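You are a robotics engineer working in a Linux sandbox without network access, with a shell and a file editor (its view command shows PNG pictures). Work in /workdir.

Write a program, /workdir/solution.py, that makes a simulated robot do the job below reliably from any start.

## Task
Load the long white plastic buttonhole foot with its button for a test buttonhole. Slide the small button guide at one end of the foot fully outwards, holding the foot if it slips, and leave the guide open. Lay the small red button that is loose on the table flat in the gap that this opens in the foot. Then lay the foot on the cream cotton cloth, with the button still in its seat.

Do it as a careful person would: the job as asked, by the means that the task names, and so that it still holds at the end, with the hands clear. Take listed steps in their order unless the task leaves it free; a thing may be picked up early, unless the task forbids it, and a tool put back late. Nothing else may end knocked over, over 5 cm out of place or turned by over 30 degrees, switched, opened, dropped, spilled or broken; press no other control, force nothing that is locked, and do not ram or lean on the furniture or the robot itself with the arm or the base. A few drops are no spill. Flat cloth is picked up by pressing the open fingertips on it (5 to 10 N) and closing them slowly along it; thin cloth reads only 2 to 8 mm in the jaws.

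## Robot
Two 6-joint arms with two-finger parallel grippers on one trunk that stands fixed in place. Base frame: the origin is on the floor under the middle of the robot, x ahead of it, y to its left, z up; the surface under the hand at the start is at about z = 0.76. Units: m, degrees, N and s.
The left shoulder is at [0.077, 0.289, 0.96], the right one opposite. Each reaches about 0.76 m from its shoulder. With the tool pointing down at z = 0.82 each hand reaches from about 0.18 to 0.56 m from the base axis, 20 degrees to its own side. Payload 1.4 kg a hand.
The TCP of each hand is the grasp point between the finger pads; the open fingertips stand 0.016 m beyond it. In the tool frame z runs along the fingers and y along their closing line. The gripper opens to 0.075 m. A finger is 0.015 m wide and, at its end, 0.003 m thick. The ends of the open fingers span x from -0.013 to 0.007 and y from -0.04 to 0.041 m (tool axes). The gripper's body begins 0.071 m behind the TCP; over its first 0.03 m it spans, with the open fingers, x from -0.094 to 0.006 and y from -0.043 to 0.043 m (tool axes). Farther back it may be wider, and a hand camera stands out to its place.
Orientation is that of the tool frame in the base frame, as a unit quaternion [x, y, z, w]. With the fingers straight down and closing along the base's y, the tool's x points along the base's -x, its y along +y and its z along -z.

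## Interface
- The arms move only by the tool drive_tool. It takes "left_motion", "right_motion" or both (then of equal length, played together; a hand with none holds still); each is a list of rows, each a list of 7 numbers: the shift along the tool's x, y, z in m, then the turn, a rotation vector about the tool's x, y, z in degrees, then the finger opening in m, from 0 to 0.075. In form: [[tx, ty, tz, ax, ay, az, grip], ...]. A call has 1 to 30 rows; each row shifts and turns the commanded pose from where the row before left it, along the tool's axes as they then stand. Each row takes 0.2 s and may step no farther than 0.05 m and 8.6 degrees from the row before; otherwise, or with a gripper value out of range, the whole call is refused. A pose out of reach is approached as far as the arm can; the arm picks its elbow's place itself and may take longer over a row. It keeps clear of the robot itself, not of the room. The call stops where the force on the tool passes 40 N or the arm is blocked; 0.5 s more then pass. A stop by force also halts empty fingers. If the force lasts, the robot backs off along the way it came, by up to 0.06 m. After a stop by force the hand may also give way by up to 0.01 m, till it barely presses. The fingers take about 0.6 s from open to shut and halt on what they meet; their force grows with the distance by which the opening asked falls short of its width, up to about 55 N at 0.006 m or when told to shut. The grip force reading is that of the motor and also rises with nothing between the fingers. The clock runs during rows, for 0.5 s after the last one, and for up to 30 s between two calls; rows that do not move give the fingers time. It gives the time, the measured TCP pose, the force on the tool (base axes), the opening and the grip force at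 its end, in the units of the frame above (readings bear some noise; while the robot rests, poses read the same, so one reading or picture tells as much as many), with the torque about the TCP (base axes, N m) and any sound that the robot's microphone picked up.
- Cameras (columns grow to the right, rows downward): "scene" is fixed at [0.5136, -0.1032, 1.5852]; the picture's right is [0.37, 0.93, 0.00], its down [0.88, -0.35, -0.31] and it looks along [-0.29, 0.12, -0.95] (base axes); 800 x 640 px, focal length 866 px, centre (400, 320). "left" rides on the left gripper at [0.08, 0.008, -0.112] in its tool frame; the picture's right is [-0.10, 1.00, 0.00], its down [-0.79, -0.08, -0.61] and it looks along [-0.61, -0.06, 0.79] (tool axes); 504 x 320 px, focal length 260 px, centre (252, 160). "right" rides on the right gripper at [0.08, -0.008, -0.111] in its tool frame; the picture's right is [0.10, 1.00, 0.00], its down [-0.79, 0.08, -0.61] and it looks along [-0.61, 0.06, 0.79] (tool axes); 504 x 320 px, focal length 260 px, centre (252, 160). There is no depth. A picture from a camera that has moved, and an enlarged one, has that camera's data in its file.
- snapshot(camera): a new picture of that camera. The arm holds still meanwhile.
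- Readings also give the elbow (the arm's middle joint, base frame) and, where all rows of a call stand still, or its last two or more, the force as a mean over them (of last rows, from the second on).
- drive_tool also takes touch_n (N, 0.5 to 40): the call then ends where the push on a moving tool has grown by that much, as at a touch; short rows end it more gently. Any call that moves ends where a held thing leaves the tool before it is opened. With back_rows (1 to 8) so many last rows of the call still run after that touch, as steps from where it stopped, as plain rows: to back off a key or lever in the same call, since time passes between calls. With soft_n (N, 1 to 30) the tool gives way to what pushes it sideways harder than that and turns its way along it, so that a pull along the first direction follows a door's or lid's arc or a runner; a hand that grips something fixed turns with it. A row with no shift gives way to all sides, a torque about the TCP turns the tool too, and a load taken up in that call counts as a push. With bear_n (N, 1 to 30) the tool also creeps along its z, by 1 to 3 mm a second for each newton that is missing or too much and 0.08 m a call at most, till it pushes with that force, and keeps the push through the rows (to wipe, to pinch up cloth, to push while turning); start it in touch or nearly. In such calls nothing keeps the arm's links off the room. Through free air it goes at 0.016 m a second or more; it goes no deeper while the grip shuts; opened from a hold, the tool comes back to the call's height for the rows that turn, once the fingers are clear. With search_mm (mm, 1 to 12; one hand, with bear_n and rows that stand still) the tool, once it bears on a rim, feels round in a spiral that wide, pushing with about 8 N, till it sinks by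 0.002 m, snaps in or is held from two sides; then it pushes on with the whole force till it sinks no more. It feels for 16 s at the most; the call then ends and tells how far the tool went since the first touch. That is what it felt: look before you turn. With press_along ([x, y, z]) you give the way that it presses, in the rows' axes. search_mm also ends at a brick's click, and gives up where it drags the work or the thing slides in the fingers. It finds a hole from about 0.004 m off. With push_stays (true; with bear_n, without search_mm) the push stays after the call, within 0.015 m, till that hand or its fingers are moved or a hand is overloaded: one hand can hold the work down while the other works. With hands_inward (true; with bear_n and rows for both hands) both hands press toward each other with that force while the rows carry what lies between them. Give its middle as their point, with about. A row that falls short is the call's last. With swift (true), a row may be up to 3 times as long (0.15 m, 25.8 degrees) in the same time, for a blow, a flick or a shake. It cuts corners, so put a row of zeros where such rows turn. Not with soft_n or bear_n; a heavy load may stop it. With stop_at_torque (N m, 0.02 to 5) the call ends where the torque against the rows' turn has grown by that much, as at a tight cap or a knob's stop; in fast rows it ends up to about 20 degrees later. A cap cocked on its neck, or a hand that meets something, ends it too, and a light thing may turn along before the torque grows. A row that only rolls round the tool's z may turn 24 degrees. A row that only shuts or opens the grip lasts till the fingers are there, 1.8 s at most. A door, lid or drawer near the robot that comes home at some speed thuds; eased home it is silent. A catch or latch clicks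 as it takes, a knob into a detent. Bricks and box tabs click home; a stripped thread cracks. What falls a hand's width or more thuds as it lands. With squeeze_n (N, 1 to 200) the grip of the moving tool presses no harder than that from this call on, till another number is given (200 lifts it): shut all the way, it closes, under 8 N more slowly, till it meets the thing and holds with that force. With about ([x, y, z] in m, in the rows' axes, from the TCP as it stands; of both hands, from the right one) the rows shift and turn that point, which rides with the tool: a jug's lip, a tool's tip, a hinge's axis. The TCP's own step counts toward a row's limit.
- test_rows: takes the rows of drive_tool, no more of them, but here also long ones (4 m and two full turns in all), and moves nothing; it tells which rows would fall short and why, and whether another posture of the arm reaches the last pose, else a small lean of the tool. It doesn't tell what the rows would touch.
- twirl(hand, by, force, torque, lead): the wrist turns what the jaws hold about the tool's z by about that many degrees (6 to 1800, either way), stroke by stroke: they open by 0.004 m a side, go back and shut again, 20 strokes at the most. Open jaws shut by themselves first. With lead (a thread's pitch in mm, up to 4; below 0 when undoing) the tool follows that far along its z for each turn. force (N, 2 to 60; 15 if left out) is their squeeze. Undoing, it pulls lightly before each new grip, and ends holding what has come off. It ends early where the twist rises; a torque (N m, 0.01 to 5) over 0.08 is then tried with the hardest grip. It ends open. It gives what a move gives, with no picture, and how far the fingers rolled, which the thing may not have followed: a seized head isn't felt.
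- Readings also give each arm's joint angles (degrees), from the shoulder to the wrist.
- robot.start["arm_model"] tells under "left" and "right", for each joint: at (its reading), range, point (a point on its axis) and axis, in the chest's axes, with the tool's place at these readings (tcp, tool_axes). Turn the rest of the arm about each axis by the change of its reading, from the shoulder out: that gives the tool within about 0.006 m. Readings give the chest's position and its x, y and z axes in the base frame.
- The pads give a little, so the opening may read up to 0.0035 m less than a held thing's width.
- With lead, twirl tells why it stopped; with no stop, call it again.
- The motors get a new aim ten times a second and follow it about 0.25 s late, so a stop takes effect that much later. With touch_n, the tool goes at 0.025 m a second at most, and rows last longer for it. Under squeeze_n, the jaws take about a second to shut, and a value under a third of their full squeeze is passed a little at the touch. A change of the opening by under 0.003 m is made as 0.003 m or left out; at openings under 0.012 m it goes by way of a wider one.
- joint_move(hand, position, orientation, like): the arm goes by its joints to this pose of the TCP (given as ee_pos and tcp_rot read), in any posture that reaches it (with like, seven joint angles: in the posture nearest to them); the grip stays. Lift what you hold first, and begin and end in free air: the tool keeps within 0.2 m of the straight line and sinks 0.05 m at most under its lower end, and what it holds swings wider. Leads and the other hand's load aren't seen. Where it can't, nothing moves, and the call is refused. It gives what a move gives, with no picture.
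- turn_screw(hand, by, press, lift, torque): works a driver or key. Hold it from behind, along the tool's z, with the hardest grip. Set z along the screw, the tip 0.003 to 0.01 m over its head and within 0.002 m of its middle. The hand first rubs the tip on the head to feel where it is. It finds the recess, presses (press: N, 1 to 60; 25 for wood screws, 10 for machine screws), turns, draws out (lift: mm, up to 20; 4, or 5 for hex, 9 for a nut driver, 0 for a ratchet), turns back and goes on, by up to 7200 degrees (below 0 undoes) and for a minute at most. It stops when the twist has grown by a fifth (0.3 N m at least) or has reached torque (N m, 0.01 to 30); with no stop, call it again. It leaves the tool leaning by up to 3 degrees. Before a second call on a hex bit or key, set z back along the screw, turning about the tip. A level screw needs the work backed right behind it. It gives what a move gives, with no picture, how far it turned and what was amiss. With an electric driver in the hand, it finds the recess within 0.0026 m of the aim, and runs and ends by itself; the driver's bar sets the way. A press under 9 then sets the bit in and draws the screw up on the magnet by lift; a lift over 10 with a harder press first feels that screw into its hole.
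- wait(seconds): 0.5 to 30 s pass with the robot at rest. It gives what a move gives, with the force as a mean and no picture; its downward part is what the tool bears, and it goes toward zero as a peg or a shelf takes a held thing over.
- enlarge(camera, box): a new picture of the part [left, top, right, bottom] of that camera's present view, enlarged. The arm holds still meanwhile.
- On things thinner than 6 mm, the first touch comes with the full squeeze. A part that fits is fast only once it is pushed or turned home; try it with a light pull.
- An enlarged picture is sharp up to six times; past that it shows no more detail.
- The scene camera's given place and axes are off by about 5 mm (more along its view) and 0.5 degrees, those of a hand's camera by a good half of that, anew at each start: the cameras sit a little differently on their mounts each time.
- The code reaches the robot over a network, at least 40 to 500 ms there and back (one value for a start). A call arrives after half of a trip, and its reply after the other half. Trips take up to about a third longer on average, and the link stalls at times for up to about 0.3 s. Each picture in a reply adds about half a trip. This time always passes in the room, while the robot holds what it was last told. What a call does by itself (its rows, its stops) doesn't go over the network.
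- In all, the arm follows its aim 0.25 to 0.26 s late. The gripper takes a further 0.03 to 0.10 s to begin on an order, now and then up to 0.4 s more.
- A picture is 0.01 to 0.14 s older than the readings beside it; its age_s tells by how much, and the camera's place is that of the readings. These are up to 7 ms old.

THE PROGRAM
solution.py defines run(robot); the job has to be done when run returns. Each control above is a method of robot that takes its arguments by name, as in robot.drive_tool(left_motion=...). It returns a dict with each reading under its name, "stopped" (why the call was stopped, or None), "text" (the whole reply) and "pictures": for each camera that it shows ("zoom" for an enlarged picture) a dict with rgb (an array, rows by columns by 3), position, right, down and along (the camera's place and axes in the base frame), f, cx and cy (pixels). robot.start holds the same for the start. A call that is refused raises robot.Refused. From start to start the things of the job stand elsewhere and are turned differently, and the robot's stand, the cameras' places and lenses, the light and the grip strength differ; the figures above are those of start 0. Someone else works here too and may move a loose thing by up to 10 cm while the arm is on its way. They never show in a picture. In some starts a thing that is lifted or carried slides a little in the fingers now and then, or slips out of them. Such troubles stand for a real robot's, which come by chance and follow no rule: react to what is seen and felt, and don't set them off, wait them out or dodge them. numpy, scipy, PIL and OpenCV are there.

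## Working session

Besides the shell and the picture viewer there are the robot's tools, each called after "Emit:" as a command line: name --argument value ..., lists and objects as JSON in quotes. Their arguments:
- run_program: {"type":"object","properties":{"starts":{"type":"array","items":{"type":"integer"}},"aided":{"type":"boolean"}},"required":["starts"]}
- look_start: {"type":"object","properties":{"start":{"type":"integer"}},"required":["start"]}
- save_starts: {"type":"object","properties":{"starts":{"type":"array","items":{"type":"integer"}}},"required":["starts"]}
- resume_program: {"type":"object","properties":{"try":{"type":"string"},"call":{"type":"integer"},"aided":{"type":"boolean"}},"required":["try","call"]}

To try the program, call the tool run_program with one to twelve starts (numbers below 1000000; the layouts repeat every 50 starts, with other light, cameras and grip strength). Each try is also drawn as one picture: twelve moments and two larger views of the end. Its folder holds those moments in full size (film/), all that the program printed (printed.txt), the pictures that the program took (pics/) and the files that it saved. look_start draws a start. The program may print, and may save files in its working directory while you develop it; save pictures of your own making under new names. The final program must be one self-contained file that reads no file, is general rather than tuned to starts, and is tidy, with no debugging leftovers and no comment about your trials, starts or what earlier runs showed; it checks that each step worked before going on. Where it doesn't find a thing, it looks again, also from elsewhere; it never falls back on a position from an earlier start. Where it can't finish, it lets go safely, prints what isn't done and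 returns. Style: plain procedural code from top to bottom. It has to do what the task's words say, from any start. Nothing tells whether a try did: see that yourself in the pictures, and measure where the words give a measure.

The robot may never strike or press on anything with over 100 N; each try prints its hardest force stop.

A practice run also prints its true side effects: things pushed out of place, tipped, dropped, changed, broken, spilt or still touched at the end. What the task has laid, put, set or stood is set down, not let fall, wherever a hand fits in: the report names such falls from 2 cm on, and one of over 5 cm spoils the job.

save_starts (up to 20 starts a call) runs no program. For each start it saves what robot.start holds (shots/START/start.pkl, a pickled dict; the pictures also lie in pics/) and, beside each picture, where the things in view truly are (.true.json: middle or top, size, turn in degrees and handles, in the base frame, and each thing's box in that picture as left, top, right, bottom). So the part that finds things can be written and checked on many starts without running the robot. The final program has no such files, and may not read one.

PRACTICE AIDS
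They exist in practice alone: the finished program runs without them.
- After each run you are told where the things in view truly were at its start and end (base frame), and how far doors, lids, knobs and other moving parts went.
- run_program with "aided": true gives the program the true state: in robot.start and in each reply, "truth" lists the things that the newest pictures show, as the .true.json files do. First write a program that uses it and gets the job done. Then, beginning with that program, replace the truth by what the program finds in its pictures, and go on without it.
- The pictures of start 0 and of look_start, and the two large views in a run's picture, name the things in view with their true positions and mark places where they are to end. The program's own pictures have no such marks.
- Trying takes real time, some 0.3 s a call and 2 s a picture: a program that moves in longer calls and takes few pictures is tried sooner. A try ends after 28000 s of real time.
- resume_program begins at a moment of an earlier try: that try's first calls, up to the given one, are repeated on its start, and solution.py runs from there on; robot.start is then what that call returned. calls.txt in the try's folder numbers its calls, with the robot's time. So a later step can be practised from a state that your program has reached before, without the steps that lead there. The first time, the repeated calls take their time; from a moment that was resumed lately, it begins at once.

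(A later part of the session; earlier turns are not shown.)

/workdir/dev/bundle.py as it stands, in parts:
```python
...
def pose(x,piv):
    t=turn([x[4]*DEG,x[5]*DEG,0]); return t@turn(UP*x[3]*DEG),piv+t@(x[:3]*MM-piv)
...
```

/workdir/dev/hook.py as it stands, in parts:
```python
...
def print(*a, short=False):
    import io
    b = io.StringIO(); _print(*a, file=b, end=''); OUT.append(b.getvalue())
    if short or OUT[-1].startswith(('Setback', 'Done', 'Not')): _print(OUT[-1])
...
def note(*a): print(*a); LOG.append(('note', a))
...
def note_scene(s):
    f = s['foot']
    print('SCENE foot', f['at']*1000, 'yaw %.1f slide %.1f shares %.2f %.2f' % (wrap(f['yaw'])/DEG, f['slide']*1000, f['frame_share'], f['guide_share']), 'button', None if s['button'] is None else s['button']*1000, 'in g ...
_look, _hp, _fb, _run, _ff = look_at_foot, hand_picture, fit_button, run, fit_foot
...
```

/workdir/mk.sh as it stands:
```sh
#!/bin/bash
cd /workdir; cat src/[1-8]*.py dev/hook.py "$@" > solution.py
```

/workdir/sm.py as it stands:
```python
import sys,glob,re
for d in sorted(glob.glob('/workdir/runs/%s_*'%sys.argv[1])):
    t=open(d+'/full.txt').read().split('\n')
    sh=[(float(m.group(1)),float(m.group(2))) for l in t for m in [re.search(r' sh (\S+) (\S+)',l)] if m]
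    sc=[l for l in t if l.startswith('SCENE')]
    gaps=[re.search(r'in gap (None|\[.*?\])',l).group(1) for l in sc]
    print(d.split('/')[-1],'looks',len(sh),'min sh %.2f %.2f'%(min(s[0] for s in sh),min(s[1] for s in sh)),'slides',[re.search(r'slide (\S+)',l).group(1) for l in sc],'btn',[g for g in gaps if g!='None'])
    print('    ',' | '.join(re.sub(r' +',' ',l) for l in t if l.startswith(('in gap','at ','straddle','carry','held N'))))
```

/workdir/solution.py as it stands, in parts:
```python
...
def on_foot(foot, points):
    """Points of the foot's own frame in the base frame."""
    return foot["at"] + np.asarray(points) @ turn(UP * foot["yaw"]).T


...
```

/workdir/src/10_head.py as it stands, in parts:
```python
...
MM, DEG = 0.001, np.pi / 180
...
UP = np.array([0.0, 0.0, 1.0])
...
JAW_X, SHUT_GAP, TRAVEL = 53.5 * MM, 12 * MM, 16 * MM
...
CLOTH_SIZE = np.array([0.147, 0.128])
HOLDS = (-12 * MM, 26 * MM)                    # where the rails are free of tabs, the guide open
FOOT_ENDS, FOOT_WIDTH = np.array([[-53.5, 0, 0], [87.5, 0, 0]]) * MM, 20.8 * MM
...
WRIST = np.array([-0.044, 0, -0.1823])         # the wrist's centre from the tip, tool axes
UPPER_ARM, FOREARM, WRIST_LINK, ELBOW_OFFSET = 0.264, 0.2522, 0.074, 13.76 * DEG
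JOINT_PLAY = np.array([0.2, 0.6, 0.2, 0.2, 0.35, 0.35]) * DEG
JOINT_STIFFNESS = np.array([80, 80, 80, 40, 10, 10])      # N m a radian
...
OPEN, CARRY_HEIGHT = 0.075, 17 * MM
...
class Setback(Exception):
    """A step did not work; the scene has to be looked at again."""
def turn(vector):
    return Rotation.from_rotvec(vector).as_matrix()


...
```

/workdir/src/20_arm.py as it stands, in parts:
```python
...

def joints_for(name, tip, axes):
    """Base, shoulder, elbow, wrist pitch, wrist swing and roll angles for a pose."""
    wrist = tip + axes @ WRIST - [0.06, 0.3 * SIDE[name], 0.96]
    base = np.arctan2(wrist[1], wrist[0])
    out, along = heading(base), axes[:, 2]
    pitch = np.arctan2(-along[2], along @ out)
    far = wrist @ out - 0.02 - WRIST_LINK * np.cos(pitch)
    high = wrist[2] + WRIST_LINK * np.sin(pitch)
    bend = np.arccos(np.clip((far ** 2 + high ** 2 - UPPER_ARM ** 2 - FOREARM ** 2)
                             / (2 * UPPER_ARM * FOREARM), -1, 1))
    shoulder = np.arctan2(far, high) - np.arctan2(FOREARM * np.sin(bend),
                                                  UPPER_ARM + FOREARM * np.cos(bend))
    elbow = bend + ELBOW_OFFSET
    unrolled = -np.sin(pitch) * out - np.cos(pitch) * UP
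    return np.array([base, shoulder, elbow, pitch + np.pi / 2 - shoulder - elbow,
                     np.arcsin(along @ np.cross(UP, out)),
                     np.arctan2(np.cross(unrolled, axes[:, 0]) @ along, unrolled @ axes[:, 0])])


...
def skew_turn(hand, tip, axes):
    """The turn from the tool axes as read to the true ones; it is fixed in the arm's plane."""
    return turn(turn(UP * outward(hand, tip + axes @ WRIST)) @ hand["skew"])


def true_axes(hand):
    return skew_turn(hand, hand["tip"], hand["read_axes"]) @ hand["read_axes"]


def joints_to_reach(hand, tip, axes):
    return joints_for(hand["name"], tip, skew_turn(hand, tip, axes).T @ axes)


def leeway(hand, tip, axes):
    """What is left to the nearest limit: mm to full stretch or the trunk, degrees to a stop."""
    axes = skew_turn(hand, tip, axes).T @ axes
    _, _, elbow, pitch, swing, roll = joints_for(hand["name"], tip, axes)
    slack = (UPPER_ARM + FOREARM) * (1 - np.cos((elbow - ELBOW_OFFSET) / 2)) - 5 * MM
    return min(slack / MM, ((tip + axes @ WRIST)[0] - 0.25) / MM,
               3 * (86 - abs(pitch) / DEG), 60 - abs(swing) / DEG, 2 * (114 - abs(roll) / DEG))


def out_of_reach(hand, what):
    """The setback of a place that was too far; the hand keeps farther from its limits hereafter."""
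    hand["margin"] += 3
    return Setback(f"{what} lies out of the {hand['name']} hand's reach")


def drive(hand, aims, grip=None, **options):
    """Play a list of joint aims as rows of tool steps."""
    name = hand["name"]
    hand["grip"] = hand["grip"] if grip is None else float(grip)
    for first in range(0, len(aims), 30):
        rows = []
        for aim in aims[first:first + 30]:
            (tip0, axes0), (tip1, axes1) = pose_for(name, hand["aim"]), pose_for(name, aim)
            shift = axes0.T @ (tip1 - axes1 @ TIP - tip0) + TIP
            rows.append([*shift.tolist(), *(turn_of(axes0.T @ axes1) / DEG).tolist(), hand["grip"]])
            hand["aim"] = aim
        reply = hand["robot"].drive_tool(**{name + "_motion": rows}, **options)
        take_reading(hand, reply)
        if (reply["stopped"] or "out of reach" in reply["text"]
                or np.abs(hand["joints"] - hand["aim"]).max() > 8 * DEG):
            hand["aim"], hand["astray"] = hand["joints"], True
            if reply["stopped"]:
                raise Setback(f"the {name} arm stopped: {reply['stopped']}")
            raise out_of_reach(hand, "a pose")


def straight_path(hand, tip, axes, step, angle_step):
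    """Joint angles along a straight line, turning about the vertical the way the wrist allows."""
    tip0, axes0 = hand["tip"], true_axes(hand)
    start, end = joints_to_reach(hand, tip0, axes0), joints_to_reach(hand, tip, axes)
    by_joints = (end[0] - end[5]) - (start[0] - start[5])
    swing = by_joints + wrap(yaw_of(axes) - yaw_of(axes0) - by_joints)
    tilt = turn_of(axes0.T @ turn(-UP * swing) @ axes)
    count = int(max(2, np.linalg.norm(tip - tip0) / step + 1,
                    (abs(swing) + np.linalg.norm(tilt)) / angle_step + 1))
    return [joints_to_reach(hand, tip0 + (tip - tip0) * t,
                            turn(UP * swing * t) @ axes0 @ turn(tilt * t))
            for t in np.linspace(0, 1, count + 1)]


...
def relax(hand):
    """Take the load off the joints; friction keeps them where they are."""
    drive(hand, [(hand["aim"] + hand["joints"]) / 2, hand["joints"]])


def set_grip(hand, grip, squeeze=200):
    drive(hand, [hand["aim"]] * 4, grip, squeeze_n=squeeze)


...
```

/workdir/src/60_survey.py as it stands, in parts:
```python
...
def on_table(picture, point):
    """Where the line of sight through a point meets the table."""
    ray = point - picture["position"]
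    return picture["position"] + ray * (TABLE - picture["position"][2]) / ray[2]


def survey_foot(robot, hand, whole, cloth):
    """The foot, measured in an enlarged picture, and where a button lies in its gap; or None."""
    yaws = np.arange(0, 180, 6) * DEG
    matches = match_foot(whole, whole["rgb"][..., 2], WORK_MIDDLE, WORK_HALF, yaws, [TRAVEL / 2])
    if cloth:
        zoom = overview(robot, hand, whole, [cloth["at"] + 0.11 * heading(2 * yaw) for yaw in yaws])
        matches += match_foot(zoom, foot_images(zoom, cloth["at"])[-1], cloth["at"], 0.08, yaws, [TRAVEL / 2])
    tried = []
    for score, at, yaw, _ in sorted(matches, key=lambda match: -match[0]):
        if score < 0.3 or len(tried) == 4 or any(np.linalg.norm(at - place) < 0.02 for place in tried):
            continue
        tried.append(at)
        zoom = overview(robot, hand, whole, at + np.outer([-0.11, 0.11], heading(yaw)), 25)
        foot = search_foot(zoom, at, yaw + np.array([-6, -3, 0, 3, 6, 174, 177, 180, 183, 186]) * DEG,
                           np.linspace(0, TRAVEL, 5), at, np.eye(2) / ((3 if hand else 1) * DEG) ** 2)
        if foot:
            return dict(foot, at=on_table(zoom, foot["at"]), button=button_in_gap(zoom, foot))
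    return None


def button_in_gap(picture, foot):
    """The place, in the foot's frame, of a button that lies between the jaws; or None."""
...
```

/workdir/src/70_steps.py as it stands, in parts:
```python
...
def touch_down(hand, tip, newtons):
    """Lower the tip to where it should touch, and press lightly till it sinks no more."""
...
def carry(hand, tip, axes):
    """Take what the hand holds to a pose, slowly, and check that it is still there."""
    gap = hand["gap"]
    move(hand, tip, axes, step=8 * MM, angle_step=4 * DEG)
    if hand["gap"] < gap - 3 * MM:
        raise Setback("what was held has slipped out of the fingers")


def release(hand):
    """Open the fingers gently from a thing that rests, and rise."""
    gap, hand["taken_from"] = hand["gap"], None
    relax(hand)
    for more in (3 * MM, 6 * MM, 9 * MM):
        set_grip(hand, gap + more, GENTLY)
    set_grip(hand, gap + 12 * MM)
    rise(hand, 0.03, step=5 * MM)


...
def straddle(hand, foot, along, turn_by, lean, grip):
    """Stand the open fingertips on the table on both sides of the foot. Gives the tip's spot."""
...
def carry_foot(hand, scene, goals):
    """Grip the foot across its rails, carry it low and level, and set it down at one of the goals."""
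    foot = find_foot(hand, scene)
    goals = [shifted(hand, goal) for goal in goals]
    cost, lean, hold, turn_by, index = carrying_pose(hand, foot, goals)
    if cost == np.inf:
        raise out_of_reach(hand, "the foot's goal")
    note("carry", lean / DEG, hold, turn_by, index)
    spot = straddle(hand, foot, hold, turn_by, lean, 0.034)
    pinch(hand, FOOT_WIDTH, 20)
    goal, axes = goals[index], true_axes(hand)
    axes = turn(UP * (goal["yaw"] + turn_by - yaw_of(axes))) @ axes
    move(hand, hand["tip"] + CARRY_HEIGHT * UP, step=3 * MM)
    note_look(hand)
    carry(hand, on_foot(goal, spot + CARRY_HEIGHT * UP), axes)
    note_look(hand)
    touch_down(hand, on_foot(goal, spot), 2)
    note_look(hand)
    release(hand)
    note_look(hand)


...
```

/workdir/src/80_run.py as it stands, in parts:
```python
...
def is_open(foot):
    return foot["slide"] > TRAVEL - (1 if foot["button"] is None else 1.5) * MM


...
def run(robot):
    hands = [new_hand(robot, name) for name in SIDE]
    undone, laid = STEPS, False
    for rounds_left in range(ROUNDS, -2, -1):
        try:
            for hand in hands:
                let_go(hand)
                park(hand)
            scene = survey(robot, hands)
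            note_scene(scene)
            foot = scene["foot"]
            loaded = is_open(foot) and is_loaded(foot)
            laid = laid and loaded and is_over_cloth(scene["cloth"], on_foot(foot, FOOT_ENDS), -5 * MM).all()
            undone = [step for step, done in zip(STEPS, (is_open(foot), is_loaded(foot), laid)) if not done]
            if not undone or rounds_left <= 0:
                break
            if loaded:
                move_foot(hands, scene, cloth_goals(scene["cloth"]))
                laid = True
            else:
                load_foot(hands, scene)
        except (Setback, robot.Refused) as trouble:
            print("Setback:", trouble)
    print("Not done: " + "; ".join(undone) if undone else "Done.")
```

```bash
cd /workdir && python3 - <<'E'
import json,glob,numpy as np
np.set_printoptions(precision=3,suppress=True)
from collections import defaultdict
D=defaultdict(list); H={}
for s in range(40):
    f=glob.glob(f'/workdir/shots/{s}/pics/*scene*.true.json')
    T=json.load(open(f[0]))
    foot=[t for t in T if t['name']=='white buttonhole foot'][0]
    cl=[t for t in T if 'cotton' in t['name']][0]
    a=np.array(foot['centre'][:2]); b=np.array((cl.get('centre') or cl.get('top'))[:2])
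    for t in T:
        p=np.array((t.get('centre') or t.get('top'))[:2])
        u=np.clip((p-a)@(b-a)/((b-a)@(b-a)),0,1)
        D[t['name']].append(np.linalg.norm(a+u*(b-a)-p)); H[t['name']]=(t.get('size'),t.get('foot_top_z'))
for k,v in D.items(): print(k,len(v),np.sort(v)[:4],H[k])
E
```

```text
Traceback (most recent call last):
  File "<stdin>", line 8, in <module>
TypeError: string indices must be integers, not 'str'
```

```bash
cd /workdir && python3 - <<'E'
import json,glob,numpy as np
np.set_printoptions(precision=3,suppress=True)
from collections import defaultdict
D=defaultdict(list); H={}
for s in range(40):
    f=glob.glob(f'/workdir/shots/{s}/pics/*scene*.true.json')
    T=json.load(open(f[0])); T=T if isinstance(T,list) else T['things']
    foot=[t for t in T if t['name']=='white buttonhole foot'][0]
    cl=[t for t in T if 'cotton' in t['name']][0]
    a=np.array(foot['centre'][:2]); b=np.array((cl.get('centre') or cl.get('top'))[:2])
    for t in T:
        p=np.array((t.get('centre') or t.get('top'))[:2])
        u=np.clip((p-a)@(b-a)/((b-a)@(b-a)),0,1)
        D[t['name']].append(np.linalg.norm(a+u*(b-a)-p)); H[t['name']]=(t.get('size'),t.get('foot_top_z'))
for k,v in D.items(): print(k,len(v),np.sort(v)[:4],H[k])
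E
```

```text
button guide plate 40 [0.001 0.002 0.008 0.009] (None, None)
small button 104 [0.038 0.048 0.049 0.054] ([0.015, 0.015, 0.003], [0.76, 0.763])
button seat 40 [0.001 0.003 0.01  0.011] ([0.024, 0.024], None)
white buttonhole foot 40 [0. 0. 0. 0.] ([0.024, 0.107, 0.009], [0.76, 0.769])
cotton sample piece 40 [0. 0. 0. 0.] (None, None)
buttonhole foot carriage 40 [0.001 0.004 0.005 0.01 ] (None, None)
cloth offcut 40 [0.105 0.134 0.144 0.162] (None, None)
lint brush 40 [0.18  0.201 0.204 0.232] ([0.103, 0.01, 0.007], [0.76, 0.767])
zigzag presser foot 36 [0.189 0.193 0.194 0.194] ([0.016, 0.031, 0.006], [0.76, 0.766])
spare bobbin 32 [0.25  0.255 0.255 0.257] ([0.02, 0.02, 0.012], [0.76, 0.771])
tailors chalk 37 [0.13  0.143 0.145 0.148] ([0.045, 0.04, 0.007], [0.76, 0.767])
thimble 34 [0.21  0.238 0.249 0.267] ([0.018, 0.017, 0.021], [0.76, 0.781])
large button 56 [0.107 0.107 0.107 0.107] ([0.02, 0.02, 0.003], [0.76, 0.763])
accessory tray 11 [0.296 0.296 0.296 0.296] (None, None)
thread tension dial 2 [0.375 0.375] (None, None)
bobbin cover latch 10 [0.318 0.319 0.319 0.319] (None, None)
reverse key 11 [0.314 0.314 0.314 0.314] (None, None)
start and stop key 15 [0.314 0.314 0.314 0.314] (None, None)
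right table drawer 2 [0.184 0.185] (None, None)
bobbin cover 2 [0.349 0.349] ([0.044, 0.03, 0.002], [0.846, 0.848])
needle bar 1 [0.357] (None, None)
shirt placket strip 1 [0.178] (None, None)
sewing machine 1 [0.42] ([0.357, 0.124, 0.354], [0.76, 1.114])
```

```bash
cd /workdir && cp -r src src_bak3 && python3 - <<'E'
import re
def sub(f,a,b,n=1):
    s=open(f).read(); assert s.count(a)>=1,(f,a); open(f,'w').write(s.replace(a,b) if n==0 else s.replace(a,b,n))
sub('src/10_head.py','HOLDS = (-12 * MM, 26 * MM) ','HOLDS = (-15 * MM, 26 * MM) ')
sub('src/10_head.py','JOINT_PLAY = ','STRETCH, TRUNK_X = UPPER_ARM + FOREARM - 8 * MM, 0.25    # how far out and in the wrist may go\nJOINT_PLAY = ')
A='src/20_arm.py'
sub(A,'''def joints_for(name, tip, axes):
    """Base, shoulder, elbow, wrist pitch, wrist swing and roll angles for a pose."""
''','''def joints_for(name, tip, axes, stretch=1.0):
    """Base, shoulder, elbow, wrist pitch, wrist swing and roll angles for a pose.

    A pose that stretches the arm farther than it may is drawn in, at the same height.
    """
''')
sub(A,'''    bend = np.arccos(''','''    far = min(far, np.sqrt(stretch ** 2 - high ** 2))
    bend = np.arccos(''')
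sub(A,'''    return joints_for(hand["name"], tip, skew_turn(hand, tip, axes).T @ axes)
''','''    """The joint angles that come nearest to a true pose within the arm's sound range."""
    axes = skew_turn(hand, tip, axes).T @ axes
    ahead = max(0.0, TRUNK_X - (tip + axes @ WRIST)[0])
    return joints_for(hand["name"], tip + [ahead, 0, 0], axes, STRETCH)
''')
sub(A,'''    slack = (UPPER_ARM + FOREARM) * (1 - np.cos((elbow - ELBOW_OFFSET) / 2)) - 5 * MM
    return min(slack / MM, ((tip + axes @ WRIST)[0] - 0.25) / MM,''','''    slack = STRETCH - (UPPER_ARM + FOREARM) * np.cos((elbow - ELBOW_OFFSET) / 2)
    return min(slack / MM, ((tip + axes @ WRIST)[0] - TRUNK_X) / MM,''')
sub(A,'''        if (reply["stopped"] or "out of reach" in reply["text"]
                or np.abs(hand["joints"] - hand["aim"]).max() > 8 * DEG):
            hand["aim"], hand["astray"] = hand["joints"], True
            if reply["stopped"]:
                raise Setback(f"the {name} arm stopped: {reply['stopped']}")
            raise out_of_reach(hand, "a pose")
''','''        if reply["stopped"]:
            hand["aim"] = hand["joints"]
            raise Setback(f"the {name} arm stopped: {reply['stopped']}")
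        if "out of reach" in reply["text"] or np.abs(hand["joints"] - hand["aim"]).max() > 8 * DEG:
            hand["aim"], hand["astray"] = hand["joints"], True
            raise out_of_reach(hand, "a pose")
''')
sub(A,'''    tip0, axes0 = hand["tip"], true_axes(hand)
    start, end = joints_to_reach(hand, tip0, axes0), joints_to_reach(hand, tip, axes)
''','''    tip0, axes0 = hand["tip"], true_axes(hand)
    start, end = hand["joints"], joints_to_reach(hand, tip, axes)
''')
sub(A,'''    return [joints_to_reach(hand, tip0 + (tip - tip0) * t,
                            turn(UP * swing * t) @ axes0 @ turn(tilt * t))
            for t in np.linspace(0, 1, count + 1)]
''','''    return [start] + [joints_to_reach(hand, tip0 + (tip - tip0) * t,
                                      turn(UP * swing * t) @ axes0 @ turn(tilt * t))
                      for t in np.linspace(0, 1, count + 1)[1:]]
''')
sub(A,'''def set_grip(''','''def lift_off(hand):
    """Ease the shoulder up till the tip has just left what it bore on."""
    relax(hand)
    level = hand["tip"][2] + 1 * MM
    for step in np.array([0.35] + [0.1] * 8) * DEG:
        if hand["tip"][2] < level:
            drive(hand, [hand["aim"] - step * np.eye(6)[1]])
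            note("  lift", (hand["tip"][2] - level) * 1000 + 1)


def set_grip(''')
S='src/70_steps.py'
sub(S,'''    relax(hand)
    for more in (3 * MM''','''    lift_off(hand)
    for more in (3 * MM''')
sub(S,'''    spot = straddle(hand, foot, hold, turn_by, lean, 0.034)
''','''    # Upright fingers widen toward the front, so they stand a little back to clear the tabs.
    hold -= np.cos(turn_by) * 3.8 * MM * (1 - lean / (20 * DEG))
    spot = straddle(hand, foot, hold, turn_by, lean, 0.034)
''')
sub(S,'''    carry(hand, on_foot(goal, spot + CARRY_HEIGHT * UP), axes)
''','''    # The foot lands toe first, so that any drag on the guide keeps it open.
    carry(hand, on_foot(goal, spot + [10 * MM, 0, CARRY_HEIGHT]), axes)
''')
sub(S,'touch_down(hand, on_foot(goal, spot), 2)','touch_down(hand, on_foot(goal, spot), 1.5)')
V='src/60_survey.py'
sub(V,'''            return dict(foot, at=on_table(zoom, foot["at"]), button=button_in_gap(zoom, foot))
''','''            slide = next((end for end in (0.0, TRAVEL) if abs(foot["slide"] - end) < 1.2 * MM), foot["slide"])
            return dict(foot, at=on_table(zoom, foot["at"]), slide=slide, raw=foot["slide"], button=button_in_gap(zoom, foot))
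''')
R='src/80_run.py'
sub(R,'''foot["slide"] > TRAVEL - (1 if foot["button"] is None else 1.5) * MM''','''foot["slide"] >= TRAVEL''')
sub(R,'(Setback, robot.Refused)','(Setback, robot.Refused, ValueError)')
sub('dev/hook.py',"f['slide']*1000, f['frame_share'], f['guide_share']), 'button'","f['raw']*1000, f['frame_share'], f['guide_share']), 'button'")
E
sed -i 's/sh=\[(float/lifts=[l for l in t if l.startswith("  lift")]\n    sh=[(float/' sm.py
./mk.sh && python3 -c "
exec(open('solution.py').read())"
```

```text
(no output)
```

```bash
cd /workdir && sed -i 's/# The foot lands toe first, so that any drag on the guide keeps it open./# The foot lands on its way toward its toe, so that any drag on the guide keeps it open./' src/70_steps.py && ./mk.sh && python3 - <<'E'
import json,glob,numpy as np
for s in range(40):
    f=glob.glob(f'/workdir/shots/{s}/pics/*scene*.true.json')
    T=json.load(open(f[0]))['things']
    foot=[t for t in T if t['name']=='white buttonhole foot'][0]
    cl=[t for t in T if 'cotton' in t['name']][0]
    print(s,foot['centre'][:2],int((foot['yaw']+270)%360-180),cl['centre'][:2],end=' | ' if s%2==0 else '\n')
E
```

```text
0 [0.358, -0.03] -99 [0.52, -0.018] | 1 [0.377, 0.022] -54 [0.52, -0.018]
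2 [0.286, -0.048] -43 [0.47, -0.018] | 3 [0.335, -0.031] 167 [0.52, -0.068]
4 [0.352, -0.001] 94 [0.47, -0.018] | 5 [0.329, 0.037] -29 [0.47, -0.018]
6 [0.337, -0.056] 119 [0.52, -0.068] | 7 [0.386, -0.023] -72 [0.57, -0.068]
8 [0.35, -0.014] 4 [0.52, -0.068] | 9 [0.382, -0.047] 176 [0.57, -0.018]
10 [0.284, -0.032] -90 [0.47, -0.068] | 11 [0.321, -0.028] -52 [0.52, -0.018]
12 [0.376, 0.056] 89 [0.57, 0.032] | 13 [0.351, 0.045] 141 [0.52, 0.032]
14 [0.433, 0.033] -64 [0.57, -0.018] | 15 [0.375, 0.044] 46 [0.52, 0.032]
16 [0.285, -0.069] -64 [0.47, -0.068] | 17 [0.395, -0.045] 70 [0.57, -0.018]
18 [0.337, -0.027] 122 [0.52, -0.018] | 19 [0.36, -0.109] -8 [0.52, -0.068]
20 [0.32, -0.025] -114 [0.47, -0.018] | 21 [0.322, 0.016] -19 [0.47, -0.018]
22 [0.405, 0.012] -64 [0.52, -0.068] | 23 [0.34, 0.085] -141 [0.52, 0.032]
24 [0.379, 0.031] -19 [0.52, -0.018] | 25 [0.382, -0.024] -148 [0.52, -0.018]
26 [0.399, -0.01] -95 [0.52, -0.018] | 27 [0.482, 0.129] -3 [0.57, 0.032]
28 [0.315, 0.044] 130 [0.47, 0.032] | 29 [0.33, -0.015] 103 [0.52, -0.068]
30 [0.377, 0.038] -135 [0.52, 0.032] | 31 [0.346, 0.038] 70 [0.52, -0.018]
32 [0.412, -0.053] -124 [0.57, -0.068] | 33 [0.324, -0.056] -1 [0.52, -0.068]
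34 [0.468, 0.069] -90 [0.57, 0.032] | 35 [0.371, 0.02] 169 [0.52, -0.068]
36 [0.385, 0.068] 8 [0.57, 0.032] | 37 [0.407, 0.042] -81 [0.52, 0.032]
38 [0.417, 0.032] 19 [0.57, -0.018] | 39 [0.312, 0.05] -180 [0.47, 0.032]
```

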